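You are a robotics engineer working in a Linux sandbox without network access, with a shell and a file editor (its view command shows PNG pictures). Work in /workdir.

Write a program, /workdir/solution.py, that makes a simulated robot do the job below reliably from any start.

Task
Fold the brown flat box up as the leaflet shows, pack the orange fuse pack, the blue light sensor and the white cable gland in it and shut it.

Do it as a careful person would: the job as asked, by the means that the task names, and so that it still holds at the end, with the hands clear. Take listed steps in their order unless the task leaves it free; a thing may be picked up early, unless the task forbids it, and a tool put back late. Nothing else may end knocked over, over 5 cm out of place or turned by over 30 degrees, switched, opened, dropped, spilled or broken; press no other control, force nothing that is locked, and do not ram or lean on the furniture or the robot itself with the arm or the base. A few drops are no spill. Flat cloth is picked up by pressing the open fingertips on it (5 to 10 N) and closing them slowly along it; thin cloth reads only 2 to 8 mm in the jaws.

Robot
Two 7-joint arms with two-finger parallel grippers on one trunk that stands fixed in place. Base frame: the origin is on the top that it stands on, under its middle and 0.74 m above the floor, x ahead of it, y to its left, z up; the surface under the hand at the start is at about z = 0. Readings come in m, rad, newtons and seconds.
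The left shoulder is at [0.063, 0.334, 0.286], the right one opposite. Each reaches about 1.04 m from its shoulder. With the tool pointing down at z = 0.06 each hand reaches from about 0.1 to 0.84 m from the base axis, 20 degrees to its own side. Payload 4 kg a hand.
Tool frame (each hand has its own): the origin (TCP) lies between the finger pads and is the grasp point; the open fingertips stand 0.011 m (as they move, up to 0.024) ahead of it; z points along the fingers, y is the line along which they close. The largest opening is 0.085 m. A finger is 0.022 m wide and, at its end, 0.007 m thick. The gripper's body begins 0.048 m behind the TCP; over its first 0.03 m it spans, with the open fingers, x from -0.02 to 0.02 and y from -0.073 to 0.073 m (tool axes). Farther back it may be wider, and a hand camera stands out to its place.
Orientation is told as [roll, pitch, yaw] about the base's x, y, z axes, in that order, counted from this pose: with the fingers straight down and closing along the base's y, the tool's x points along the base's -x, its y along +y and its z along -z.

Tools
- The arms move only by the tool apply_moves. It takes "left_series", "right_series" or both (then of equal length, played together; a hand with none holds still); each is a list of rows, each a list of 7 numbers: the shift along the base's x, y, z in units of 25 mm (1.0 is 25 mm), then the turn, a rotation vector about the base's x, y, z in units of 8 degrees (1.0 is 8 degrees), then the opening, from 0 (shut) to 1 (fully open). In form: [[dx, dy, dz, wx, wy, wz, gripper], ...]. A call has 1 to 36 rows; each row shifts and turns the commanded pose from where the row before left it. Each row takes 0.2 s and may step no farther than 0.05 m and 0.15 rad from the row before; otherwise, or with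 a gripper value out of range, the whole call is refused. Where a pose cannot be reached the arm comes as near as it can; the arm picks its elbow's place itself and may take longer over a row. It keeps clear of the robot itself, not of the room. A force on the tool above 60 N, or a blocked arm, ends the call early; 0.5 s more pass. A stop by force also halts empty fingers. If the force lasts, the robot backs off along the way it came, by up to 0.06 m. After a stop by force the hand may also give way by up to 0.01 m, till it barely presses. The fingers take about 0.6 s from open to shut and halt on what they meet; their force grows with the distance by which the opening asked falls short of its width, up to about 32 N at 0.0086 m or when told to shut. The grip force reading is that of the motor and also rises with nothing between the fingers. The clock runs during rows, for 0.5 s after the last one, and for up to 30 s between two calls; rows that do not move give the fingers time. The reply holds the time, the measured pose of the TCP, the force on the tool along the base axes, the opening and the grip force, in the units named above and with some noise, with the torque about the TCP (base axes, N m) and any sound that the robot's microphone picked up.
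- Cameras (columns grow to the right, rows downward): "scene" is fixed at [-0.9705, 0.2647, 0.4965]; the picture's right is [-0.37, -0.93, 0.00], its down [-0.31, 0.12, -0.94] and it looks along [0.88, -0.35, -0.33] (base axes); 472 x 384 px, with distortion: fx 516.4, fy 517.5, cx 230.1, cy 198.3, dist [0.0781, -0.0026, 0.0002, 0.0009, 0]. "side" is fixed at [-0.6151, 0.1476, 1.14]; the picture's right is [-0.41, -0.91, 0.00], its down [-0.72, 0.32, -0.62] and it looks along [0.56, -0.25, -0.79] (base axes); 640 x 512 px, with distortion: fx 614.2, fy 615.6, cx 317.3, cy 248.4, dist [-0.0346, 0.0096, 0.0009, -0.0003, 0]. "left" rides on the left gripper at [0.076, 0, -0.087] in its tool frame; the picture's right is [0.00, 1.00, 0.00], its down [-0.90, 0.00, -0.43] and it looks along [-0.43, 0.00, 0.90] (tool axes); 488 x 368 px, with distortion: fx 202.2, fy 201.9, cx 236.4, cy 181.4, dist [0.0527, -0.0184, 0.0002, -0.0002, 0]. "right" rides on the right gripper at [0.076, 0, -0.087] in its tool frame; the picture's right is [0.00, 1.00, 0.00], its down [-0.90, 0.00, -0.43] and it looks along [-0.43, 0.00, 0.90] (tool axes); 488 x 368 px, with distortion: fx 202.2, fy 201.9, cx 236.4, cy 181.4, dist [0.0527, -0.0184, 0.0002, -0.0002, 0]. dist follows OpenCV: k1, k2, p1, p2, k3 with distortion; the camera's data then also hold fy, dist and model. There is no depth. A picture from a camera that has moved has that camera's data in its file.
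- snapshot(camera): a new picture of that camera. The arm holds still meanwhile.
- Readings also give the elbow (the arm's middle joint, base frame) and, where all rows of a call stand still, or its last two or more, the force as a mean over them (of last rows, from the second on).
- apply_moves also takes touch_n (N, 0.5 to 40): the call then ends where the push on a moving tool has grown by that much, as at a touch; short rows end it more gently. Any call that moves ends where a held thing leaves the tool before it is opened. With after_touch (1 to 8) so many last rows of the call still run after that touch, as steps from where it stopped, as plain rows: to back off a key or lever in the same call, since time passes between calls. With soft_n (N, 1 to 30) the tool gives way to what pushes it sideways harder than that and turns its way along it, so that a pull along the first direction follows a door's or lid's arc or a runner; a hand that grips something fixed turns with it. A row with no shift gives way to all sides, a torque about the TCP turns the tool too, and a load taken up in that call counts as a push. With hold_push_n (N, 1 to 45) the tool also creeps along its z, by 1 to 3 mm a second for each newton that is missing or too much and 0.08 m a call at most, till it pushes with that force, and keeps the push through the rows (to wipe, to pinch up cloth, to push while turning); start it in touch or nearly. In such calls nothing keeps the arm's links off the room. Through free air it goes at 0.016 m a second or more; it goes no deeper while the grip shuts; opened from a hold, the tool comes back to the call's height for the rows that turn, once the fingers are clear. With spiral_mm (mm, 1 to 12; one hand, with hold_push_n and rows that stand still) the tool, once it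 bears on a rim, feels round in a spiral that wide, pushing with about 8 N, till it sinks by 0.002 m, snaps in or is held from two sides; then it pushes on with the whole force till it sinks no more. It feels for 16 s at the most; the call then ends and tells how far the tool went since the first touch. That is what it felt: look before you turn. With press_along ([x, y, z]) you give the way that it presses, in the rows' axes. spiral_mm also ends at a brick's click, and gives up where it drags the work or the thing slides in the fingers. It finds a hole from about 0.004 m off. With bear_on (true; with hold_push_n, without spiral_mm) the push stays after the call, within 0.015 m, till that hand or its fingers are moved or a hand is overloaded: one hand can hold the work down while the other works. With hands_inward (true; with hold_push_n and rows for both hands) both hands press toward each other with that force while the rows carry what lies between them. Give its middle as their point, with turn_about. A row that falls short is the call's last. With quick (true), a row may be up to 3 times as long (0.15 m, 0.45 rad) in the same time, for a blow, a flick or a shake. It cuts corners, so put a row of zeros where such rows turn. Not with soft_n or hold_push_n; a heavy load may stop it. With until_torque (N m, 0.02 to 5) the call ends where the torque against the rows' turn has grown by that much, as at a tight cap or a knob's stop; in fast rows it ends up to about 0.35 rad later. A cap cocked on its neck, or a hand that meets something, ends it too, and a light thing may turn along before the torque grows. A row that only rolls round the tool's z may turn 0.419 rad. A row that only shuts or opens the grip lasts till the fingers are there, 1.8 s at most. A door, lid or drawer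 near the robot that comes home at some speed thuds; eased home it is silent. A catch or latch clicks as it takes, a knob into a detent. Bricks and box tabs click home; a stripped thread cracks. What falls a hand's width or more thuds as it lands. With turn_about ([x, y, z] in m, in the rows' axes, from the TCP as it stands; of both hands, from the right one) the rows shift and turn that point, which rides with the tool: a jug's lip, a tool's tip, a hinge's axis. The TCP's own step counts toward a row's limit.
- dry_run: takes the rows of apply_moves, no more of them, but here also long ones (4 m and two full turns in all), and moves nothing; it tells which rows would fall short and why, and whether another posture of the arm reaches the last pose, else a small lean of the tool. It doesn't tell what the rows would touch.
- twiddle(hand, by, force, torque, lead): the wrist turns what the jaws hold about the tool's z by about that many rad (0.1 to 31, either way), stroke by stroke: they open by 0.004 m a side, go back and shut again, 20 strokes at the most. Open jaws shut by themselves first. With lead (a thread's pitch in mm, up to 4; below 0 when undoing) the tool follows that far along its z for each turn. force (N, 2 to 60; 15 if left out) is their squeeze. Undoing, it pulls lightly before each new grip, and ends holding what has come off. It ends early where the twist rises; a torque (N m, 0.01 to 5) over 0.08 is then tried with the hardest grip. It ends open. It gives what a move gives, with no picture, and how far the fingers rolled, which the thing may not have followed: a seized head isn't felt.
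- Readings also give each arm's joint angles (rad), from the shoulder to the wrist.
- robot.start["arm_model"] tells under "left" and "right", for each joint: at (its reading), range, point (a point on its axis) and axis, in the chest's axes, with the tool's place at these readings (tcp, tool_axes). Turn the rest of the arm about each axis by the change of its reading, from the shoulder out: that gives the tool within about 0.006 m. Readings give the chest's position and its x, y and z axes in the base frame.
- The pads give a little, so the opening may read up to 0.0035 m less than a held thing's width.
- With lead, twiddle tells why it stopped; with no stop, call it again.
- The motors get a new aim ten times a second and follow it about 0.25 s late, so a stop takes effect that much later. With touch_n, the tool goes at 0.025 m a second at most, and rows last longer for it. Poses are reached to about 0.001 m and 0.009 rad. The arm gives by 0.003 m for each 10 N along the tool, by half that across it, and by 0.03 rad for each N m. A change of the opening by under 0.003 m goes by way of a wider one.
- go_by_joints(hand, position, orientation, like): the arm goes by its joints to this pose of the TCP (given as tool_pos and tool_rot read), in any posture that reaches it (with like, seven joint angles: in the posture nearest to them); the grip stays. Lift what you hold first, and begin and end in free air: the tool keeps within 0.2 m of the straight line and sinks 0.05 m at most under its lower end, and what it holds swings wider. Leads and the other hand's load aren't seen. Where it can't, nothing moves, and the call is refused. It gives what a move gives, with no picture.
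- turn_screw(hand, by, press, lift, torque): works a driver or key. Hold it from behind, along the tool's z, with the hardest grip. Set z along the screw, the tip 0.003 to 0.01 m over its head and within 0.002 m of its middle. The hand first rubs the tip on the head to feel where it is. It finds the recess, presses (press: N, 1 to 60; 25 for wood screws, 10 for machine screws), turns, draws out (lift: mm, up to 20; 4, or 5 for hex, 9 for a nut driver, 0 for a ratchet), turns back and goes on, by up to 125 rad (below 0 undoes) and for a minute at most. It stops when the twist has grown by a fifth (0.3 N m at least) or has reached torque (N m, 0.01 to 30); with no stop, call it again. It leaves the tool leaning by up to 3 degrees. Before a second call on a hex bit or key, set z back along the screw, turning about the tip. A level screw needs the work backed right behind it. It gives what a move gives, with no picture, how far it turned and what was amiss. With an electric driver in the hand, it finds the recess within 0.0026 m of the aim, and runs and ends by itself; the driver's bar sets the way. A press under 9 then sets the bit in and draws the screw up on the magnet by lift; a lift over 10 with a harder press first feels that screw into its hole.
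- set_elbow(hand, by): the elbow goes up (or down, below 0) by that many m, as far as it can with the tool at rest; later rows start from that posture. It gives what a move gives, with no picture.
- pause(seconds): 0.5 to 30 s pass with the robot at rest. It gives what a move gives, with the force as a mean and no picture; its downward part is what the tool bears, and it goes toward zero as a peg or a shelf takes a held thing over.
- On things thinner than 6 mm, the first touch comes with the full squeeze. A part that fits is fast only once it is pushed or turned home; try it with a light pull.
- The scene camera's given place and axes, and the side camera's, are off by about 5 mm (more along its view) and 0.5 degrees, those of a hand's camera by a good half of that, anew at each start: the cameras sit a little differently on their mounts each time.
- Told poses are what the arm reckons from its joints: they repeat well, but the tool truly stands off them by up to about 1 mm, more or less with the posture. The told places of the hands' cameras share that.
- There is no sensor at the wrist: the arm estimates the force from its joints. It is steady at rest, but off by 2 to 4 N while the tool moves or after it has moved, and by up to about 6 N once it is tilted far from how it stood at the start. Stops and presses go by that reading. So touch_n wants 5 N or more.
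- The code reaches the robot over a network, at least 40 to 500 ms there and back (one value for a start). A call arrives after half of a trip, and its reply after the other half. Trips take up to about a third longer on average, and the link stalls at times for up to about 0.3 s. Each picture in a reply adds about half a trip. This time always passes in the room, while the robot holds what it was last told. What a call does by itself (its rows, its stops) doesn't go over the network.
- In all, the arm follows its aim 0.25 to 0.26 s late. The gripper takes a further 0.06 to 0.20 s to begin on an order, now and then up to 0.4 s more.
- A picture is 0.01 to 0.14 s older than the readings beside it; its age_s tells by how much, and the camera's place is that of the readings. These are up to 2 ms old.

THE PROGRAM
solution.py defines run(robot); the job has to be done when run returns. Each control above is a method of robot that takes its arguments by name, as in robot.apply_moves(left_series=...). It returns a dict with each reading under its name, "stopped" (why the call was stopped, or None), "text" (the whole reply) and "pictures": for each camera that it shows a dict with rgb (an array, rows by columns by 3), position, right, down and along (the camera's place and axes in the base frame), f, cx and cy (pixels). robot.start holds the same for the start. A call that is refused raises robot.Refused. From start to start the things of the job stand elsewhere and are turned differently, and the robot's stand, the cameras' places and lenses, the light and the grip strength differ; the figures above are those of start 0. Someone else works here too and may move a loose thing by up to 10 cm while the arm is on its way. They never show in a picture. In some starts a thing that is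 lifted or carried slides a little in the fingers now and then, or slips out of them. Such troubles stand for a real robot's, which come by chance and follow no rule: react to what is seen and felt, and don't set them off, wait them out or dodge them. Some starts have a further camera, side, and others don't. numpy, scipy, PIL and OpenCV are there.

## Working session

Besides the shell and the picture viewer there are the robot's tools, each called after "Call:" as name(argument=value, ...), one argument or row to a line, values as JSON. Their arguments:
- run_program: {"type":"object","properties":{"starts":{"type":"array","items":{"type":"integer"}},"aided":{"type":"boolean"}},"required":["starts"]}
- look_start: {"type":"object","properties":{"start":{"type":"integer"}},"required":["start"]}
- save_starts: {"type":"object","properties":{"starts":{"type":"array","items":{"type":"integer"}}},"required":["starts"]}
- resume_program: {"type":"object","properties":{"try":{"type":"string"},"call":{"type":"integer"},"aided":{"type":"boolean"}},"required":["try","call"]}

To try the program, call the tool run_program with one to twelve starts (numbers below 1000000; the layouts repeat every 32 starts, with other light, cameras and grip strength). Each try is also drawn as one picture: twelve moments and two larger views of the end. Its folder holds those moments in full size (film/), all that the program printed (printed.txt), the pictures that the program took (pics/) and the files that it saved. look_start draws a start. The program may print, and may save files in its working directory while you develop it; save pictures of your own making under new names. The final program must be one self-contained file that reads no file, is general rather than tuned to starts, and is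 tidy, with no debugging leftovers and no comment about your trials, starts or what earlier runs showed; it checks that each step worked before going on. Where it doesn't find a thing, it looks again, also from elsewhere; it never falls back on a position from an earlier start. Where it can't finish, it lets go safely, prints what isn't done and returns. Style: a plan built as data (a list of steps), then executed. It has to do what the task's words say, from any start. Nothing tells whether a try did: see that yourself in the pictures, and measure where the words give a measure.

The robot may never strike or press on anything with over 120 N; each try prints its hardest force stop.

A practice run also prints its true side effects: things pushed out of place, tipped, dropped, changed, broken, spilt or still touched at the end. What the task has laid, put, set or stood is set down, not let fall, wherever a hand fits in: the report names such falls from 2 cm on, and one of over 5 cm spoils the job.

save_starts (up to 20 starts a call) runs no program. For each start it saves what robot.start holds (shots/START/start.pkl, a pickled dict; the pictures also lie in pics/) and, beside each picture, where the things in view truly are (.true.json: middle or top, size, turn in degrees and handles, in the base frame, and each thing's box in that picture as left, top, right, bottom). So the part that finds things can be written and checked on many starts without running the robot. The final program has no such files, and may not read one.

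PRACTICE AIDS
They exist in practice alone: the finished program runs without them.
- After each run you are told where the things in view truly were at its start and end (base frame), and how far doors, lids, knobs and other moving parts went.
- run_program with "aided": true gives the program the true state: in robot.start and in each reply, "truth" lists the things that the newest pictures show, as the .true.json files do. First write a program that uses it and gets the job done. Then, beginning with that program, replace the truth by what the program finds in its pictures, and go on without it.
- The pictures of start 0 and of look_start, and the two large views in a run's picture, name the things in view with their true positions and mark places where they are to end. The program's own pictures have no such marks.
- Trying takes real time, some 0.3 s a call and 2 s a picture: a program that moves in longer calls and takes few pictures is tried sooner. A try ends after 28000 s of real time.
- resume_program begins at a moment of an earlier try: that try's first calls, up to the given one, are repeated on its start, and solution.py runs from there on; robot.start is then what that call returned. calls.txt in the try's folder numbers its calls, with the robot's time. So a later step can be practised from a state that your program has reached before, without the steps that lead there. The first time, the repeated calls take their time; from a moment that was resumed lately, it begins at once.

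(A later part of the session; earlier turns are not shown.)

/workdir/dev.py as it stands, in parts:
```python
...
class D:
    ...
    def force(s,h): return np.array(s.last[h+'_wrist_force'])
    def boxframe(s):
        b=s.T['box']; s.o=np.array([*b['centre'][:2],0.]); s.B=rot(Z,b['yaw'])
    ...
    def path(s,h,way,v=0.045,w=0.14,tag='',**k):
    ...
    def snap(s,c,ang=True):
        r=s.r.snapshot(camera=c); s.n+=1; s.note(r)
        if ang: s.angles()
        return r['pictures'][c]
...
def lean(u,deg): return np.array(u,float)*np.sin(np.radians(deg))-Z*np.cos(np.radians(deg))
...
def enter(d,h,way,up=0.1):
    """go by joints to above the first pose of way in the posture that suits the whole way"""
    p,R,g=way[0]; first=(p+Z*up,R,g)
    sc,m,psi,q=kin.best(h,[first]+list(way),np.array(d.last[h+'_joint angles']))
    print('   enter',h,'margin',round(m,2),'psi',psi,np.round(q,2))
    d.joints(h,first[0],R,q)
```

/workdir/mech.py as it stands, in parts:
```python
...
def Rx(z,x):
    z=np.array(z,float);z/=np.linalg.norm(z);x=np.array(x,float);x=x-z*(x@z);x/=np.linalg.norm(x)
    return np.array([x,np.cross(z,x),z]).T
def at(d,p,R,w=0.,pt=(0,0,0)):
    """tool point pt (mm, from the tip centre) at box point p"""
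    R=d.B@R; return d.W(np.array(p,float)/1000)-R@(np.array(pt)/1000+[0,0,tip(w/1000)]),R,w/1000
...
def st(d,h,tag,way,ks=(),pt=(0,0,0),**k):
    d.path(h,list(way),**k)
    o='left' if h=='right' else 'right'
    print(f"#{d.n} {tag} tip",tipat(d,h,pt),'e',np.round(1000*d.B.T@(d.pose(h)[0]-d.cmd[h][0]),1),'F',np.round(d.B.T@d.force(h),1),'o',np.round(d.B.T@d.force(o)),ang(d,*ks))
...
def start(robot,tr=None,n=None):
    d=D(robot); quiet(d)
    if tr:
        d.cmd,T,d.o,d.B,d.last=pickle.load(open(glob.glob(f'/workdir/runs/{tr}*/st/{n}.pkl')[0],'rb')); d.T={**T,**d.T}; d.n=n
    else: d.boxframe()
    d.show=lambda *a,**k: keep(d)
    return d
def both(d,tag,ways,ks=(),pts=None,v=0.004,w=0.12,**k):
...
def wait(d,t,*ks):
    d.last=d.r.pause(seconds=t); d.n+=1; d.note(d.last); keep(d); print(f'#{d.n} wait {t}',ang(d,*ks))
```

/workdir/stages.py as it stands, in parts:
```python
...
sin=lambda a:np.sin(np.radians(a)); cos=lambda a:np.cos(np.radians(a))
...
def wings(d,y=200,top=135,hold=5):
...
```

```bash
cd /workdir; ./lastlog | grep -v '^    q'; ./sheet 3 1.1
```

```text
runs/034_start14
#133 over tip [ -0.1 -78.3  69.8] e [ 0.  -0.2 -0.2] F [-0.3 -3.1  1.6] o [1. 1. 0.] LS=88.7 RS=88.7 LF=89.6 RF=89.6 fw=89.5 wt=80.5 iw=98.6 box [0. 0. 2.] 41.0 0
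#134 z52 tip [ -0.2 -78.3  54.3] e [-0.1 -0.2  2.3] F [-0.8 -0.8  9.4] o [1. 0. 0.] LS=88.7 RS=88.7 LF=89.6 RF=89.6 fw=89.5 wt=80.5 iw=98.6 box [0. 0. 2.] 41.0 0
#135 z46 tip [ -0.  -79.7  53.8] e [ 0.  -1.5  7.8] F [-4.3  0.8 23.1] o [1. 0. 0.] LS=88.8 RS=88.8 LF=89.6 RF=89.6 fw=89.5 wt=84.2 iw=95.0 box [0. 0. 4.] 41.0 2
#136 z41 tip [  0.1 -80.7  53.2] e [ 0.1 -2.4 12.2] F [-4.5 -0.2 32. ] o [1. 0. 0.] LS=89.2 RS=89.2 LF=89.5 RF=89.5 fw=89.5 wt=90.3 iw=88.9 box [0. 0. 5.] 41.0 3
#137 z37 tip [  0.3 -82.3  53. ] e [ 0.3 -3.9 16. ] F [-5.2  2.4 39.1] o [1. 0. 0.] LS=89.3 RS=89.3 LF=89.6 RF=89.6 fw=89.4 wt=91.8 iw=87.4 box [ 1. -1.  7.] 41.0 4
#138 up tip [  0.1 -78.3  74.5] e [ 0.2 -0.2 -0.5] F [-1.5 -2.3  2.3] o [ 1. -0. -0.] LS=89.4 RS=89.4 LF=89.6 RF=89.6 fw=89.4 wt=92.2 iw=87.0 box [ 1. -1.  2.] 41.0 0
#139 down tip [  0.2 -78.7  23.8] e [ 0.2 -0.5 -1.2] F [-0.4 -1.2  1. ] o [ 1.  0. -0.] LS=89.4 RS=89.4 LF=89.6 RF=89.6 fw=89.4 wt=92.2 iw=87.0 box [ 1. -1.  2.] 41.0 0
#140 grip tip [ -0.  -78.7  23.7] e [ 0.  -0.6 -1. ] F [-1.7 -2.   1.2] o [ 1. -0.  0.] LS=89.5 RS=89.5 LF=89.6 RF=89.6 fw=89.9 wt=92.4 iw=88.2 box [ 1. -1.  2.] 41.0 0
#141 carry tip [  29.1 -198.9   25.9] e [-0.8 -0.8 -0.8] F [-0.8 -2.3  0.9] o [ 0. -0. -0.] LS=89.5 RS=89.5 LF=89.6 RF=89.6 fw=89.5 wt=92.3 iw=88.2 box [  25. -121.    4.] 45.0 0
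#142 open tip [  29.4 -198.9   27.9] e [-0.6 -0.9 -0.1] F [-0.2 -1.8  1.6] o [ 1. -0. -0.] LS=89.5 RS=89.5 LF=89.6 RF=89.6 fw=89.5 wt=92.1 iw=87.1 box [  24. -122.    2.] 45.0 0
#143 up tip [  29.4 -198.8  128.4] e [-0.6 -0.6  0.4] F [-1.4 -3.8  1.2] o [ 1.  0. -0.] LS=89.5 RS=89.5 LF=89.6 RF=89.6 fw=89.5 wt=92.1 iw=87.1 box [  24. -122.    2.] 45.0 0
   enter right margin -0.26 psi -10.0 [ 1.    0.13  1.86  2.6  -0.22  0.59 -1.3 ]
/workdir/runs/034_start14 3
```

```bash
cd /workdir; sed -i "s/R={'left':Rx(lean(-Y,20),-X),'right':Rx(lean(-Y,0),-X)}/R={'left':Rx(lean(-Y,20),-X),'right':Rx(lean(Y,25),-X)}/; s/low={'left':7\*sin(20),'right':0}/low={'left':7*sin(20),'right':7*sin(25)}/" stages.py; tail -5 runs/034_start14/calls.txt; ls runs/034_start14/st
cat > solution.py <<'E'
import sys; sys.path.insert(0,'/workdir')
from stages import *
def run(robot):
    d=start(robot,'034',143); d.snap('right',0); d.snap('side',0); d.boxframe()
    wings(d,y=215)
E
```

```text
141 261.7 s apply_moves
142 263.0 s apply_moves
143 264.4 s apply_moves
144 264.6 s snapshot
145 264.8 s snapshot
130.pkl
131.pkl
133.pkl
134.pkl
135.pkl
136.pkl
137.pkl
138.pkl
139.pkl
140.pkl
141.pkl
142.pkl
143.pkl
```

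Call:
resume_program(
  try="034_start14",
  call=143,
  aided=true,
)

```text
start 14: the program ran to its end; ended at 312 s after 28 calls; force stops 0; side effects: none; picture: runs/035_start14/film.png
truly, at the start (base frame, m): brown flat box middle [0.325, -0.393, 0.002], turned 43.0 degrees; orange fuse pack middle [0.55, -0.58, 0.009], turned 122.0 degrees; brown flat box inside top [0.323, -0.392, 0.003], turned 43.0 degrees; blue light sensor middle [0.468, -0.624, 0.009], turned -83.0 degrees; white cable gland middle [0.588, -0.413, 0.01], turned -51.0 degrees; leaflet middle [0.51, -0.116, 0.133], turned -39.0 degrees; brown flat box front wall middle [0.397, -0.472, 0.002], turned to -0.0 degrees (shut 90.0, open 0.0); brown flat box wall top middle [0.417, -0.493, 0.002], turned to -0.0 degrees (shut 90.0, open 0.0); brown flat box inner wall middle [0.436, -0.514, 0.002], turned to -0.0 degrees (shut 90.0, open 0.0); brown flat box right front ear middle [0.487, -0.39, 0.002], turned to -0.0 degrees (shut 90.0, open 0.0); brown flat box right side middle [0.414, -0.31, 0.002], turned to 0.0 degrees (shut 90.0, open 0.0); brown flat box left front ear middle [0.308, -0.555, 0.002], turned to -0.0 degrees (shut 90.0, open 0.0); brown flat box right back ear middle [0.342, -0.232, 0.002], turned to 0.0 degrees (shut 90.0, open 0.0); brown flat box right lid wing middle [0.262, -0.161, 0.002], turned to 0.0 degrees (shut 90.0, open 0.0); brown flat box left side middle [0.235, -0.476, 0.002], turned to 0.0 degrees (shut 90.0, open 0.0); brown flat box back wall middle [0.252, -0.315, 0.002], turned to -0.0 degrees (shut 90.0, open 0.0)
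truly, at the end (base frame, m): brown flat box middle [0.458, -0.428, 0.002], turned 39.0 degrees; orange fuse pack middle [0.55, -0.58, 0.009], turned 122.0 degrees; brown flat box inside top [0.457, -0.426, 0.003], turned 39.0 degrees; blue light sensor middle [0.468, -0.624, 0.009], turned -83.0 degrees; white cable gland middle [0.588, -0.413, 0.01], turned -51.0 degrees; brown flat box right lid wing middle [0.393, -0.206, 0.021], turned to 95.5 degrees (shut 90.0, open 0.0); brown flat box lid middle [0.326, -0.266, 0.002], turned to 0.0 degrees (shut 90.0, open 0.0); brown flat box left lid wing middle [0.238, -0.333, 0.007], turned to 17.5 degrees (shut 90.0, open 0.0); brown flat box lid flap middle [0.264, -0.19, 0.002], turned to 0.2 degrees (shut 90.0, open 0.0); brown flat box right back ear middle [0.46, -0.321, 0.027], turned to 83.8 degrees (shut 90.0, open 0.0); brown flat box back wall middle [0.39, -0.345, 0.002], turned to -0.0 degrees (shut 90.0, open 0.0); leaflet middle [0.51, -0.116, 0.133], turned -39.0 degrees; brown flat box left back ear middle [0.353, -0.407, 0.027], turned to 81.8 degrees (shut 90.0, open 0.0); brown flat box left side middle [0.383, -0.489, 0.027], turned to 89.4 degrees (shut 90.0, open 0.0); brown flat box right side middle [0.533, -0.366, 0.027], turned to 89.4 degrees (shut 90.0, open 0.0); brown flat box wall top middle [0.508, -0.488, 0.052], turned to 92.1 degrees (shut 90.0, open 0.0)
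truly, parts that move: brown flat box front wall turns from 90 (shut) to 0 (open) degrees: -0 at the start, -0 to 89.9 on the way, 89.5 at the end; brown flat box wall top turns from 90 (shut) to 0 (open) degrees: -0 at the start, -0 to 92.4 on the way, 92.1 at the end; brown flat box inner wall turns from 90 (shut) to 0 (open) degrees: -0 at the start, -0 to 98.6 on the way, 87.1 at the end; brown flat box right front ear turns from 90 (shut) to 0 (open) degrees: -0 at the start, -0 to 89.6 on the way, 89.6 at the end; brown flat box right side turns from 90 (shut) to 0 (open) degrees: 0 at the start, 0 to 89.5 on the way, 89.4 at the end; brown flat box left front ear turns from 90 (shut) to 0 (open) degrees: -0 at the start, -0 to 89.6 on the way, 89.6 at the end; brown flat box right back ear turns from 90 (shut) to 0 (open) degrees: 0 at the start, 0 to 83.9 on the way, 83.8 at the end; brown flat box right lid wing turns from 90 (shut) to 0 (open) degrees: 0 at the start, 0 to 165.3 on the way, 95.5 at the end
```

```bash
cd /workdir; ./lastlog | grep -v '^    q'; ./sheet 3 1.1
```

```text
runs/035_start14
   enter right margin 0.13 psi 0.0 [-0.76  0.31 -0.    2.32 -0.01  0.95 -1.58]
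   enter left margin 0.93 psi 0.0 [1.08 0.68 0.   1.53 0.18 0.6  1.14]
#148 down l [143.1 214.3   9. ] e[ 0. -1.  1.] F[2. 1. 0.] r [-142.9  215.1    8.9] e[ 0. -0. -0.] F[-0. -2.  2.] bw=0.1 lid=-0.1 LW=0.0 RW=0.1 box [0. 0. 2.] 45.0 0
#151 low l [138.9 213.4   1. ] e[12. -1.  1.] F[15.  2.  5.] r [-131.4  215.4    1.5] e[-5.  0.  1.] F[-20.  -1.   4.] bw=0.0 lid=-0.0 LW=0.0 RW=-0.0 box [ 3. -0.  2.] 45.0 0
#152 sq l [141.4 212.8   1. ] e[20. -2.  1.] F[22.  3.  6.] r [-128.4  215.7    1.5] e[-7.  1.  1.] F[-25.  -0.   6.] bw=-0.0 lid=0.0 LW=0.0 RW=-0.0 box [ 4. -0.  2.] 45.0 0
#153 sq l [141.8 212.6   1. ] e[22. -2.  1.] F[24.  2.  7.] r [-128.   215.7    1.5] e[-8.  1.  1.] F[-29.  -0.   6.] bw=-0.0 lid=0.0 LW=0.0 RW=-0.0 box [ 5. -1.  2.] 45.0 0
#154 lift l [142.  213.9  10. ] e[24. -1. -3.] F[27.  1.  1.] r [-124.4  215.8   14.2] e[-7.  1.  0.] F[-25.  -2.   5.] bw=-0.0 lid=0.0 LW=17.4 RW=12.1 box [8. 1. 2.] 45.0 0
#155 lift l [133.9 213.4  27.1] e[22. -1.  4.] F[26.  6. 13.] r [-118.2  216.1   26.7] e[-7.  1.  3.] F[-23.  -2.  11.] bw=-0.1 lid=0.0 LW=36.4 RW=37.7 box [6. 1. 2.] 45.0 0
#156 wait 2 bw=-0.1 lid=0.1 LW=37.4 RW=39.4 box [6. 1. 2.] 45.0 0
#157 rel l [144.8 215.8  32.3] e[-0.  1. -0.] F[-0.  0. -1.] r [-144.6  215.1   33.1] e[0. 0. 0.] F[ 0. -0.  1.] bw=0.0 lid=-0.0 LW=16.2 RW=17.6 box [ 1. -0.  2.] 46.0 0
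#158 again l [135.2 214.    4. ] e[ 5. -1.  1.] F[6. 0. 1.] r [-131.5  215.7    3.8] e[-1.  1. -0.] F[-6. -1.  2.] bw=-0.0 lid=0.0 LW=16.4 RW=17.7 box [ 4. -0.  2.] 46.0 0
#159 45 l [124.1 214.5  22.4] e[ 7. -0. -1.] F[9. 1. 1.] r [-132.1  215.     4.2] e[-2. -0.  0.] F[-7. -0.  2.] bw=-0.0 lid=0.0 LW=16.7 RW=46.8 box [ 4. -0.  2.] 46.0 0
#160 90 l [ 90.9 214.2  28.9] e[ 4. -1.  1.] F[7. 1. 3.] r [-131.6  214.9    4.2] e[-1. -0.  0.] F[-4. -1.  4.] bw=-0.0 lid=0.0 LW=16.7 RW=99.5 box [ 5. -1.  2.] 46.0 0
#161 120 l [ 82.6 213.8  26.5] e[ 4. -1.  1.] F[ 6. -0.  4.] r [-131.6  214.9    4.2] e[-1. -0.  0.] F[-4. -2.  4.] bw=-0.0 lid=0.0 LW=16.7 RW=117.9 box [ 5. -1.  2.] 46.0 0
#162 135 l [ 75.4 213.7  21.5] e[ 5. -1.  1.] F[6. 1. 3.] r [-131.6  214.9    4.2] e[-1. -0.  0.] F[-4. -1.  3.] bw=-0.0 lid=0.0 LW=16.7 RW=136.5 box [ 5. -1.  2.] 46.0 0
#163 150 l [ 67.9 213.6  16.8] e[ 4. -1.  1.] F[ 6. -0.  4.] r [-131.6  214.9    4.2] e[-1. -0.  0.] F[-4. -1.  3.] bw=-0.0 lid=0.0 LW=16.7 RW=153.2 box [ 5. -1.  2.] 46.0 0
#164 45 l [ 65.2 214.4  16.7] e[ 1. -1.  1.] F[ 4. -1.  3.] r [-117.6  215.5   22.8] e[-0.  0. -1.] F[-2. -1.  1.] bw=-0.0 lid=-0.1 LW=25.3 RW=165.3 box [15. -1.  7.] 45.0 3
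#165 90 l [ 64.4 214.8  16.3] e[ 0. -0.  1.] F[ 2. -0.  2.] r [-86.  214.9  28. ] e[ 0. -0. -0.] F[ 0. -2.  1.] bw=-0.2 lid=0.2 LW=17.5 RW=162.8 box [34. -1.  2.] 45.0 0
#166 120 l [ 64.5 214.9  16.4] e[ 0. -0.  1.] F[2. 0. 3.] r [-78.6 215.3  26.2] e[-0.  0.  0.] F[-0. -1.  1.] bw=-0.2 lid=0.2 LW=17.5 RW=162.6 box [34. -1.  2.] 45.0 0
#167 135 l [ 64.5 214.9  16.4] e[ 0. -0.  1.] F[ 2. -0.  3.] r [-70.6 215.4  20.7] e[-0.  0. -0.] F[-0. -2.  1.] bw=-0.2 lid=0.2 LW=17.5 RW=162.5 box [34. -1.  2.] 45.0 0
#168 150 l [ 64.6 214.8  16.4] e[ 0. -0.  1.] F[ 1. -0.  3.] r [-64.6 215.   16.3] e[-0. -0.  0.] F[-0. -1.  2.] bw=-0.2 lid=0.2 LW=17.5 RW=162.5 box [34. -1.  2.] 45.0 0
#169 wait 5 bw=-0.2 lid=0.2 LW=17.5 RW=162.5 box [34. -1.  2.] 45.0 0
#170 rel l [118.1 214.8  92.7] e[ 1. -0.  0.] F[1. 0. 0.] r [-117.7  215.    93.6] e[-0.  0.  1.] F[-1. -3. -1.] bw=-0.0 lid=0.0 LW=17.5 RW=95.5 box [52.  6.  2.] 39.0 0
/workdir/runs/035_start14 5
```

```bash
cd /workdir; cat >> stages.py <<'E'
KL=('LW','RW','flap','lid','bw')
def wings2(d,y=215,top=140,hold=5):
    R={'left':Rx(lean(-Y,20),-X),'right':Rx(lean(Y,25),-X)}
    pts={'left':(11,0,0),'right':(-11,0,0)}; sg={'left':1,'right':-1}
    low={'left':7*sin(20),'right':7*sin(25)}; L=43.8; ks=KL
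    P=lambda h,r,z: at(d,(sg[h]*(92.2+r),y,z+low[h]),R[h],0,pts[h])
    S=lambda tag,*rz,v=0.004: both(d,tag,{h:[P(h,*a) for a in rz] for h in R},ks,pts,v=v)
    S('again',(L+9,1),(L-6,1),v=0.008)
    B=lambda th: (L*cos(th)-6,1+L*(sin(th)-sin(15))-max(0,th-45)/45*8)
    C=lambda th,r=30: (r*cos(th)-3,r*sin(th)+1)
    for h in ('left','right'):
        T=lambda tag,*rz,v=0.005: both(d,tag,{g:[P(g,*a) if g==h else tuple(d.cmd[g]) for a in rz] for g in R},ks,pts,v=v)
        T('45',B(25),B(35),B(45)); T('90',B(60),B(75),B(90)); T('top',C(115),C(top)); wait(d,hold,*ks)
        T('rel',C(115),C(90),(14,28),v=0.01)
        if h=='left': T('stop',(14,2),(-3,2),v=0.01)
    S('rel',(25,30),(25,90),v=0.02); d.snap('side',0); d.boxframe()
def flap(d,top=165):
    L=43.8; ks=KL; h='left'
    R=Rx(lean(-X,10),-X)@rot(Z,0)
    G=lambda z,w: at(d,(0,-78,z),Rx(-Z,-X),w)
    d.path('right',[at(d,(-110,60,120),Rx(lean(Y,15),-X)),G(100,35),G(25,35)]); d.path('right',[G(24,0)]); d.path('right',[G(20,0)])
    R=Rx(-Z,Y); pt=(-11,0,0)
    P=lambda r,z: at(d,(0,285.2+r,z),R,0,pt)
    enter(d,h,[P(L+7,8),P(-30,20)],0.12)
    S=lambda tag,*rz,v=0.004: st(d,h,tag,[P(*a) for a in rz],ks,pt,v=v)
    S('down',(L+7,60),(L+7,6),v=0.04); d.snap('left',0); d.snap('side',0)
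    F0=d.force(h); dp=12
    S('low',(L+7,-2),(L-dp,-2),v=0.005)
    for i in range(3):
        F=(d.B.T@(d.force(h)-F0))[1]
        if F>21: break
        dp=min(34,dp*24/max(F,8)); S('sq',(L-dp,-2))
    A=lambda th: (L*cos(th)-dp*cos(max(0,th-10)),L*sin(th)-2-11*sin(max(0,th-10)))
    S('lift',*[A(t) for t in range(5,25,5)],v=0.003)
    S('lift',*[A(t) for t in range(25,45,5)],v=0.003)
    wait(d,2,*ks)
    S('rel',(L-8,27),(L+9,30),v=0.01)
    S('again',(L+9,1),(L-8,1),v=0.008)
    B=lambda th: (L*cos(th)-8,1+L*(sin(th)-sin(15))-max(0,th-45)/45*8)
    C=lambda th,r=30: (r*cos(th)-3,r*sin(th)+1)
    S('45',B(25),B(35),B(45)); S('90',B(60),B(75),B(90)); S('140',C(115),C(140)); S('top',(-36,12),(-38,7)); wait(d,5,*ks)
    S('rel',C(140),C(115),C(90),(14,28),v=0.01); d.snap('side',0); d.snap('left',0)
E
cat > solution.py <<'E'
import sys; sys.path.insert(0,'/workdir')
from stages import *
def run(robot):
    d=start(robot,'035',157); wings2(d); flap(d)
E
```

```text
(no output)
```

Call:
resume_program(
  try="035_start14",
  call=157,
  aided=true,
)

```text
start 14: the program ran to its end; ended at 364 s after 37 calls; force stops 0; side effects: kit box front is still touched; kit box inner is still touched; picture: runs/036_start14/film.png
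truly, at the start (base frame, m): brown flat box middle [0.325, -0.393, 0.002], turned 43.0 degrees; orange fuse pack middle [0.55, -0.58, 0.009], turned 122.0 degrees; brown flat box inside top [0.323, -0.392, 0.003], turned 43.0 degrees; blue light sensor middle [0.468, -0.624, 0.009], turned -83.0 degrees; white cable gland middle [0.588, -0.413, 0.01], turned -51.0 degrees; leaflet middle [0.51, -0.116, 0.133], turned -39.0 degrees; brown flat box front wall middle [0.397, -0.472, 0.002], turned to -0.0 degrees (shut 90.0, open 0.0); brown flat box wall top middle [0.417, -0.493, 0.002], turned to -0.0 degrees (shut 90.0, open 0.0); brown flat box inner wall middle [0.436, -0.514, 0.002], turned to -0.0 degrees (shut 90.0, open 0.0); brown flat box right front ear middle [0.487, -0.39, 0.002], turned to -0.0 degrees (shut 90.0, open 0.0); brown flat box right side middle [0.414, -0.31, 0.002], turned to 0.0 degrees (shut 90.0, open 0.0); brown flat box left front ear middle [0.308, -0.555, 0.002], turned to -0.0 degrees (shut 90.0, open 0.0); brown flat box right back ear middle [0.342, -0.232, 0.002], turned to 0.0 degrees (shut 90.0, open 0.0); brown flat box right lid wing middle [0.262, -0.161, 0.002], turned to 0.0 degrees (shut 90.0, open 0.0); brown flat box left side middle [0.235, -0.476, 0.002], turned to 0.0 degrees (shut 90.0, open 0.0); brown flat box back wall middle [0.252, -0.315, 0.002], turned to -0.0 degrees (shut 90.0, open 0.0)
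truly, at the end (base frame, m): brown flat box middle [0.428, -0.469, 0.002], turned 47.0 degrees; orange fuse pack middle [0.55, -0.58, 0.009], turned 122.0 degrees; brown flat box inside top [0.427, -0.468, 0.003], turned 47.0 degrees; blue light sensor middle [0.469, -0.625, 0.009], turned -83.0 degrees; white cable gland middle [0.588, -0.413, 0.01], turned -51.0 degrees; brown flat box wall top middle [0.485, -0.522, 0.052], turned to 91.9 degrees (shut 90.0, open 0.0); brown flat box front wall middle [0.488, -0.525, 0.027], turned to 89.8 degrees (shut 90.0, open 0.0); brown flat box inner wall middle [0.483, -0.52, 0.027], turned to 88.6 degrees (shut 90.0, open 0.0); brown flat box lid flap middle [0.222, -0.277, 0.022], turned to 101.2 degrees (shut 90.0, open 0.0); brown flat box left front ear middle [0.439, -0.572, 0.027], turned to 89.6 degrees (shut 90.0, open 0.0); brown flat box lid middle [0.275, -0.326, 0.002], turned to 0.0 degrees (shut 90.0, open 0.0); brown flat box left side middle [0.362, -0.539, 0.027], turned to 89.5 degrees (shut 90.0, open 0.0); brown flat box right side middle [0.494, -0.398, 0.027], turned to 89.5 degrees (shut 90.0, open 0.0); brown flat box left lid wing middle [0.208, -0.393, 0.021], turned to 82.0 degrees (shut 90.0, open 0.0); brown flat box right lid wing middle [0.337, -0.255, 0.021], turned to 82.4 degrees (shut 90.0, open 0.0); brown flat box right back ear middle [0.415, -0.363, 0.027], turned to 83.8 degrees (shut 90.0, open 0.0)
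truly, parts that move: brown flat box front wall turns from 90 (shut) to 0 (open) degrees: -0 at the start, -0 to 90.5 on the way, 89.8 at the end; brown flat box wall top turns from 90 (shut) to 0 (open) degrees: -0 at the start, -0 to 92.4 on the way, 91.9 at the end; brown flat box inner wall turns from 90 (shut) to 0 (open) degrees: -0 at the start, -0 to 88.7 on the way, 88.6 at the end; brown flat box right front ear turns from 90 (shut) to 0 (open) degrees: -0 at the start, -0 to -0 on the way, -0 at the end; brown flat box right side turns from 90 (shut) to 0 (open) degrees: 0 at the start, 0 to 89.5 on the way, 89.5 at the end; brown flat box left front ear turns from 90 (shut) to 0 (open) degrees: -0 at the start, -0 to 90 on the way, 89.6 at the end; brown flat box right back ear turns from 90 (shut) to 0 (open) degrees: 0 at the start, 0 to 83.8 on the way, 83.8 at the end; brown flat box right lid wing turns from 90 (shut) to 0 (open) degrees: 0 at the start, 0 to 141.8 on the way, 82.4 at the end
```

```bash
cd /workdir; ./lastlog | grep -v '^    q'; ./sheet 3 1.1
```

```text
runs/036_start14
#158 again l [135.2 214.1   3.9] e[ 5. -1.  1.] F[7. 0. 2.] r [-131.6  215.9    3.9] e[-2.  1. -0.] F[-6. -1.  2.] bw=-0.0 lid=0.0 flap=0.1 LW=16.4 RW=18.7 box [ 4. -0.  2.] 46.0 0
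#159 45 l [123.6 214.6  22.1] e[ 6. -0. -1.] F[8. 1. 1.] r [-131.9  215.8    4.1] e[-2.  1.  0.] F[-6. -0.  2.] bw=-0.0 lid=0.0 flap=0.1 LW=16.6 RW=47.3 box [ 4. -0.  2.] 46.0 0
#160 90 l [ 90.5 214.1  29.5] e[ 4. -1.  2.] F[ 7. -0.  3.] r [-131.4  215.9    4.1] e[-1.  1.  0.] F[-5. -2.  4.] bw=-0.0 lid=0.0 flap=0.1 LW=16.7 RW=100.6 box [5. 1. 2.] 46.0 0
#161 top l [ 70.1 214.1  23.8] e[ 4. -1.  1.] F[ 5. -0.  3.] r [-131.4  215.7    4. ] e[-1.  1.  0.] F[-4. -2.  3.] bw=-0.0 lid=0.0 flap=0.1 LW=16.7 RW=140.7 box [ 6. -0.  2.] 46.0 0
#162 wait 5 bw=-0.0 lid=0.0 flap=0.1 LW=16.7 RW=141.8 box [ 6. -0.  2.] 46.0 0
#163 rel l [106.  215.1  30.4] e[-0.  0.  0.] F[0. 0. 1.] r [-130.4  215.3    3.7] e[-0.  0. -0.] F[ 1. -1.  1.] bw=-0.0 lid=-0.0 flap=0.1 LW=16.6 RW=82.6 box [ 7. -0.  2.] 46.0 0
#164 stop l [ 94.9 214.7   3.7] e[ 6. -0. -1.] F[8. 2. 1.] r [-131.9  215.4    3.8] e[-2.  0. -0.] F[-4. -1.  1.] bw=-0.0 lid=-0.0 flap=0.1 LW=16.9 RW=94.0 box [5. 1. 2.] 46.0 0
#165 45 l [ 95.7 214.4   3.9] e[ 6. -1. -0.] F[9. 1. 1.] r [-119.6  215.3   23.9] e[-2.  0.  0.] F[-7. -3.  0.] bw=-0.0 lid=0.0 flap=0.1 LW=47.6 RW=94.4 box [ 6. -0.  2.] 46.0 0
#166 90 l [ 93.2 214.9   3.8] e[ 4. -0. -0.] F[7. 1. 0.] r [-88.2 215.8  29.2] e[-2.  1.  1.] F[-4. -2.  2.] bw=-0.0 lid=0.0 flap=0.1 LW=101.8 RW=93.7 box [ 4. -0.  2.] 46.0 0
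#167 top l [ 93.2 214.9   3.8] e[ 4. -0. -0.] F[7. 1. 0.] r [-68.5 215.   23.8] e[-2. -0.  1.] F[-4. -2.  3.] bw=-0.2 lid=0.1 flap=0.1 LW=140.2 RW=93.5 box [ 5. -1.  2.] 46.0 0
#168 wait 5 bw=-0.2 lid=0.1 flap=0.1 LW=141.1 RW=93.5 box [ 5. -1.  2.] 47.0 0
#169 rel l [ 88.7 214.5   5.1] e[-0. -1.  1.] F[3. 0. 0.] r [-106.5  215.    30.8] e[-0. -0. -0.] F[ 0. -1.  1.] bw=-0.0 lid=0.0 flap=0.1 LW=83.4 RW=88.6 box [ 1. -1.  2.] 47.0 0
#170 rel l [116.7 215.   92.8] e[-0. -0.  0.] F[ 1. -0. -0.] r [-117.8  215.3   93.7] e[-1.  0.  1.] F[-0. -2.  1.] bw=-0.0 lid=0.0 flap=0.1 LW=82.1 RW=82.5 box [ 1. -1.  2.] 47.0 0
   enter left margin 0.46 psi 0.0 [ 1.37  0.75 -0.    1.25  0.    1.14  2.52]
#176 down tip [  0.  336.4   5.7] e [-0.   0.4 -0.3] F [0.2 0.4 1.7] o [-0. -3.  7.] bw=-0.0? lid=0.0 flap=0.1 LW=82.1 RW=82.4 box [ 1. -1.  2.] 47.0 0
#179 low tip [ -1.6 323.4  -0.5] e [-1.6  6.2  1.7] F [ 1.2 13.5  9.8] o [ 1. -6.  9.] bw=-0.0? lid=0.0 flap=0.0 LW=82.1 RW=82.4 box [ 1. -4.  2.] 47.0 0
#180 sq tip [ -2.5 318.4  -0.5] e [-2.5 10.9  1.8] F [ 1.1 20.8 12.4] o [ -2. -15.   4.] bw=-0.0? lid=-0.0 flap=-0.0 LW=82.1 RW=82.4 box [ 0. -9.  2.] 47.0 0
#181 sq tip [ -3.  316.8  -0.5] e [-3.  13.2  1.8] F [ 1.2 22.6 11.8] o [  1. -18.   6.] bw=-0.0? lid=-0.0 flap=-0.0 LW=82.1 RW=82.4 box [  0. -11.   2.] 47.0 0
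#182 lift tip [ -2.3 314.2   5. ] e [-2.3 12.8 -5.7] F [ 0.5 19.1  1.7] o [ -1. -19.   4.] bw=-0.0? lid=1.4 flap=0.7 LW=82.1 RW=82.4 box [  0. -13.   2.] 47.0 1
#183 lift tip [ -2.4 311.9  15.2] e [-2.5 14.8 -5.1] F [-0.5 23.2  1.4] o [ -2. -20.   5.] bw=-0.0? lid=3.9 flap=3.1 LW=82.1 RW=82.4 box [  0. -15.   3.] 47.0 1
#184 wait 2 bw=-0.0? lid=3.9 flap=3.2 LW=82.1 RW=82.4 box [  0. -15.   3.] 47.0 1
#185 rel tip [  0.4 336.9  30.5] e [ 0.4 -1.   0.5] F [0.9 1.7 0.9] o [-2. -3.  9.] bw=-0.0? lid=-0.0 flap=1.1 LW=82.1 RW=82.4 box [ 1. -1.  2.] 47.0 0
#186 again tip [ -0.9 324.3   0.7] e [-0.9  3.1 -0.2] F [0.5 7.1 1.7] o [-0. -5.  8.] bw=-0.0? lid=0.0 flap=-0.0 LW=82.1 RW=82.4 box [ 1. -4.  2.] 47.0 0
#187 45 tip [ -1.8 317.9  17.2] e [-1.8  9.2 -3.2] F [-0.2 15.4  1.2] o [ -1. -15.   4.] bw=-0.0? lid=3.8 flap=1.1 LW=82.1 RW=82.4 box [ 0. -9.  2.] 47.0 0
#188 90 tip [ -4.5 271.   42.7] e [-4.2 -5.7 17. ] F [-0.6  0.2 20.3] o [  0. -10.   5.] bw=-0.0? lid=-0.1 flap=100.6 LW=82.1 RW=82.4 box [-0. -6.  2.] 47.0 0
#189 140 tip [ -0.1 259.7  21.1] e [-0.2  0.5  0.8] F [0.6 2.7 3.4] o [-1. -1.  9.] bw=-0.0 lid=0.0 flap=142.9 LW=82.1 RW=82.4 box [ 1. -1.  2.] 47.0 0
#190 top tip [ -0.4 246.8   7.9] e [-0.3 -0.4  0.9] F [-0.7  1.9  3.7] o [-1. -2.  9.] bw=-0.0 lid=0.0 flap=171.8 LW=82.1 RW=82.4 box [ 1. -1.  2.] 47.0 0
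#191 wait 5 bw=-0.0 lid=0.0 flap=172.0 LW=82.0 RW=82.4 box [ 1. -1.  2.] 47.0 0
#192 rel tip [ -0.4 298.7  28.4] e [-0.4 -0.4  0.4] F [0.3 0.7 1.7] o [ 1. -1.  9.] bw=-0.0? lid=0.0 flap=101.2 LW=82.0 RW=82.4 box [ 1. -1.  2.] 47.0 0
/workdir/runs/036_start14 5
```

```bash
cd /workdir; ls; cat dev.py mech.py; cat solution.py
```

```text
__pycache__
dev.py
kin.py
lastlog
lay.py
mech.py
pics
runs
sheet
shots
solution.py
stages.py
start0
t1.py
tab.py
vis.py
import numpy as np, time, os, pickle, json, cv2
from scipy.spatial.transform import Rotation as Rot
np.set_printoptions(precision=4,suppress=True,linewidth=160)
import builtins
_log=None
def print(*a,**k):
    global _log
    if "/runs/" not in os.getcwd(): return builtins.print(*a,**k)
    if _log is None: _log=open("log.txt","w")
    builtins.print(*a,**k,file=_log,flush=True)
R0=np.diag([-1.,1,-1])
def Rof(rpy): return Rot.from_euler('xyz',rpy).as_matrix()@R0
def rot(ax,deg):
    ax=np.array(ax,float); return Rot.from_rotvec(ax/np.linalg.norm(ax)*np.radians(deg)).as_matrix()
X,Y,Z=np.eye(3)
def tip(w): return 0.011+np.sqrt(0.0575**2-(0.037-(0.085-w)/2)**2)-0.044
def frame(z,y):
    z=np.array(z,float);z/=np.linalg.norm(z);y=np.array(y,float);y=y-z*(y@z);y/=np.linalg.norm(y)
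    return np.array([np.cross(y,z),y,z]).T
class D:
    def __init__(s,robot):
        s.r=robot; s.last=robot.start; s.T={}; s.n=0
        s.cmd={h:[*s.pose(h),min(0.085,s.last[h+'_gripper_width'])] for h in('left','right')}
        s.note(robot.start)
    def note(s,r):
        t=r.get('truth') or []
        if isinstance(t,dict): t=t.get('things',t)
        for x in t: s.T[x['name'].replace('brown flat box','').strip() or 'box']=x
        s.seen=[x['name'].replace('brown flat box','').strip() or 'box' for x in t]
    def pose(s,h): return np.array(s.last[h+'_tool_pos']),Rof(s.last[h+'_tool_rot'])
    def force(s,h): return np.array(s.last[h+'_wrist_force'])
    def boxframe(s):
        b=s.T['box']; s.o=np.array([*b['centre'][:2],0.]); s.B=rot(Z,b['yaw'])
    def W(s,p): return s.o+s.B@np.array(p,float)
    def L(s,p): return s.B.T@(np.array(p)-s.o)
    def rows(s,h,way,v=0.045,w=0.14):
        p,R,g=s.cmd[h]; out=[]
        for q,Q,gg in way:
            gg=g if gg is None else gg
            d=np.array(q)-p; r=Rot.from_matrix(Q@R.T).as_rotvec()
            n=int(max(1,np.ceil(np.linalg.norm(d)/v),np.ceil(np.linalg.norm(r)/w)))
            for i in range(n): out.append([*map(float,d/n/0.025),*map(float,np.degrees(r)/n/8),float(np.clip((g+(gg-g)*(i+1)/n)/0.085,0,1))])
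            p,R,g=np.array(q,float),Q,gg
        return out,[p,R,g]
    def path(s,h,way,v=0.045,w=0.14,tag='',**k):
        rows,end=s.rows(h,way,v,w)
        for i in range(0,len(rows),36):
            s.last=s.r.apply_moves(**{h+'_series':rows[i:i+36]},**k); s.n+=1; s.note(s.last)
            odd=[l for l in s.last['text'].split('\n') if not l.startswith(('left_','right_','chest','clock')) and 'joints allow' not in l]
            if s.last['stopped'] or odd: print('   !!',s.last['stopped'],odd)
            if s.last['stopped'] or any('reach' in l for l in odd):
                end=[*s.pose(h),end[2]]
                if s.last['stopped']:
                    for g in s.cmd: s.cmd[g][:2]=s.pose(g)
                if 'left the tool' in (s.last['stopped'] or '') and len(way)==1:
                    s.cmd[h]=end; return s.path(h,way,v,w,tag,**k)
                break
        s.cmd[h]=end; s.show(h,tag)
        return s.last
    def show(s,h,tag=''):
        p,R=s.pose(h)
        print(f"#{s.n} t{s.last['clock']} {tag} {h[0]} p",s.L(p),'err',np.round(1000*s.B.T@(p-s.cmd[h][0]),1),'F',np.round(s.B.T@s.force(h),1),'w',s.last[h+'_gripper_width'],s.last[h+'_grip_force'])
    def go(s,h,p,R=None,g=None,**k): return s.path(h,[(p,s.cmd[h][1] if R is None else R,g)],**k)
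    def joints(s,h,p,R,like=None):
        k={} if like is None else {'like':[float(x) for x in like]}
        s.last=s.r.go_by_joints(hand=h,position=[float(x) for x in p],orientation=[float(x) for x in Rot.from_matrix(R@R0).as_euler('xyz')],**k); s.n+=1
        s.cmd[h]=[np.array(p),R,s.cmd[h][2]]; s.show(h,'joints'); print('    q',s.last[h+'_joint angles'])
    def snap(s,c,ang=True):
        r=s.r.snapshot(camera=c); s.n+=1; s.note(r)
        if ang: s.angles()
        return r['pictures'][c]
    def angles(s):
        b=s.T['box']
        print('     box',np.round(1000*s.L(b['centre'])),b['yaw'],b['tilt'],{k:s.T[k]['now'] for k in s.seen if 'now' in s.T[k]})
def pinch(d,hinge,u,a,az,phi,w,sgn=1):
    """A's inner tip corner at hinge+a*u, height az; phi>0 raises B (outer finger). mm, deg"""
    u=np.array(u,float); c,s_=np.cos(np.radians(phi)),np.sin(np.radians(phi))
    y=u*c+Z*s_; z=-Z*c+u*s_; w=w/1000
    p=np.array(hinge,float)/1000+u*a/1000+Z*az/1000+y*w/2-z*tip(w)
    return d.W(p),d.B@frame(z,y*sgn),w
def corner(d,p,z,y,w=0.,at=(0,0)):
    """pose putting tool point (at_x, at_y, tip) [mm] at box point p [mm]"""
    R=d.B@frame(z,y); return d.W(np.array(p,float)/1000)-R@[at[0]/1000,at[1]/1000,tip(w/1000)],R,w/1000
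def lean(u,deg): return np.array(u,float)*np.sin(np.radians(deg))-Z*np.cos(np.radians(deg))
def variant(): return int(os.getcwd().split('start')[-1].split('_')[0])//32
import kin
def enter(d,h,way,up=0.1):
    """go by joints to above the first pose of way in the posture that suits the whole way"""
    p,R,g=way[0]; first=(p+Z*up,R,g)
    sc,m,psi,q=kin.best(h,[first]+list(way),np.array(d.last[h+'_joint angles']))
    print('   enter',h,'margin',round(m,2),'psi',psi,np.round(q,2))
    d.joints(h,first[0],R,q)
from dev import *
def Rx(z,x):
    z=np.array(z,float);z/=np.linalg.norm(z);x=np.array(x,float);x=x-z*(x@z);x/=np.linalg.norm(x)
    return np.array([x,np.cross(z,x),z]).T
def at(d,p,R,w=0.,pt=(0,0,0)):
    """tool point pt (mm, from the tip centre) at box point p"""
    R=d.B@R; return d.W(np.array(p,float)/1000)-R@(np.array(pt)/1000+[0,0,tip(w/1000)]),R,w/1000
def tipat(d,h,pt=(0,0,0)):
    p,R=d.pose(h); return np.round(1000*d.L(p+R@(np.array(pt)/1000+[0,0,tip(d.last[h+'_gripper_width'])])),1)
SHORT={'left side':'LS','right side':'RS','left front ear':'LF','right front ear':'RF','left back ear':'LB','right back ear':'RB','front wall':'fw','wall top':'wt','inner wall':'iw','back wall':'bw','lid':'lid','lid flap':'flap','left lid wing':'LW','right lid wing':'RW'}
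def ang(d,*ks):
    b=d.T['box']
    return ' '.join(f"{v}={d.T[k]['now']}"+('' if k in d.seen else '?') for k,v in SHORT.items() if k in d.T and (v in ks or not ks))+f" box {np.round(1000*d.L(b['centre']))} {b['yaw']} {b['tilt']}"
def quiet(d):
    d.show=lambda *a,**k:None
def st(d,h,tag,way,ks=(),pt=(0,0,0),**k):
    d.path(h,list(way),**k)
    o='left' if h=='right' else 'right'
    print(f"#{d.n} {tag} tip",tipat(d,h,pt),'e',np.round(1000*d.B.T@(d.pose(h)[0]-d.cmd[h][0]),1),'F',np.round(d.B.T@d.force(h),1),'o',np.round(d.B.T@d.force(o)),ang(d,*ks))
def press(d,h,F,F0,axes=(1,1,1),n=4,c=0.5,tol=2,lim=14):
    """bring the force on the tool (box axes) to F"""
    for i in range(n):
        e=(np.array(F,float)-d.B.T@(d.force(h)-F0))*axes
        if np.abs(e).max()<tol: break
        step=-e*c; step*=min(1,lim/np.linalg.norm(step))
        d.go(h,d.cmd[h][0]+d.B@step/1000,v=0.004)
        print('     press',h,tipat(d,h),np.round(d.B.T@(d.force(h)-F0),1))
def cmdtip(d,h,pt=(0,0,0)):
    p,R,w=d.cmd[h]; return 1000*d.L(p+R@(np.array(pt)/1000+[0,0,tip(w)]))
import glob
def keep(d):
    os.makedirs('st',exist_ok=True); pickle.dump((d.cmd,d.T,d.o,d.B,d.last),open(f'st/{d.n}.pkl','wb'))
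def start(robot,tr=None,n=None):
    d=D(robot); quiet(d)
    if tr:
        d.cmd,T,d.o,d.B,d.last=pickle.load(open(glob.glob(f'/workdir/runs/{tr}*/st/{n}.pkl')[0],'rb')); d.T={**T,**d.T}; d.n=n
    else: d.boxframe()
    d.show=lambda *a,**k: keep(d)
    return d
def both(d,tag,ways,ks=(),pts=None,v=0.004,w=0.12,**k):
    rows={h:[] for h in ways}
    for i in range(len(next(iter(ways.values())))):
        n=max(len(d.rows(h,[ways[h][i]],v,w)[0]) for h in ways)
        for h in ways:
            p,R,g=d.cmd[h]; q,Q,gg=ways[h][i]; gg=g if gg is None else gg
            r=Rot.from_matrix(Q@R.T).as_rotvec()
            rows[h]+=[[*map(float,(q-p)/n/0.025),*map(float,np.degrees(r)/n/8),float(np.clip((g+(gg-g)*(j+1)/n)/0.085,0,1))] for j in range(n)]
            d.cmd[h]=[np.array(q),Q,gg]
    for i in range(0,len(rows[h]),36):
        d.last=d.r.apply_moves(**{h+'_series':rows[h][i:i+36] for h in ways},**k); d.n+=1; d.note(d.last)
        odd=[l for l in d.last['text'].split('\n') if not l.startswith(('left_','right_','chest','clock')) and 'joints allow' not in l]
        if d.last['stopped'] or odd: print('   !!',d.last['stopped'],odd)
        if d.last['stopped']:
            for h in ways: d.cmd[h][:2]=d.pose(h)
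            break
    keep(d)
    print(f"#{d.n} {tag}",*[f"{h[0]} {tipat(d,h,(pts or {}).get(h,(0,0,0)))} e{np.round(1000*d.B.T@(d.pose(h)[0]-d.cmd[h][0]))} F{np.round(d.B.T@d.force(h))}" for h in ways],ang(d,*ks))
def wait(d,t,*ks):
    d.last=d.r.pause(seconds=t); d.n+=1; d.note(d.last); keep(d); print(f'#{d.n} wait {t}',ang(d,*ks))
import sys; sys.path.insert(0,'/workdir')
from stages import *
def run(robot):
    d=start(robot,'035',157); wings2(d); flap(d)
```

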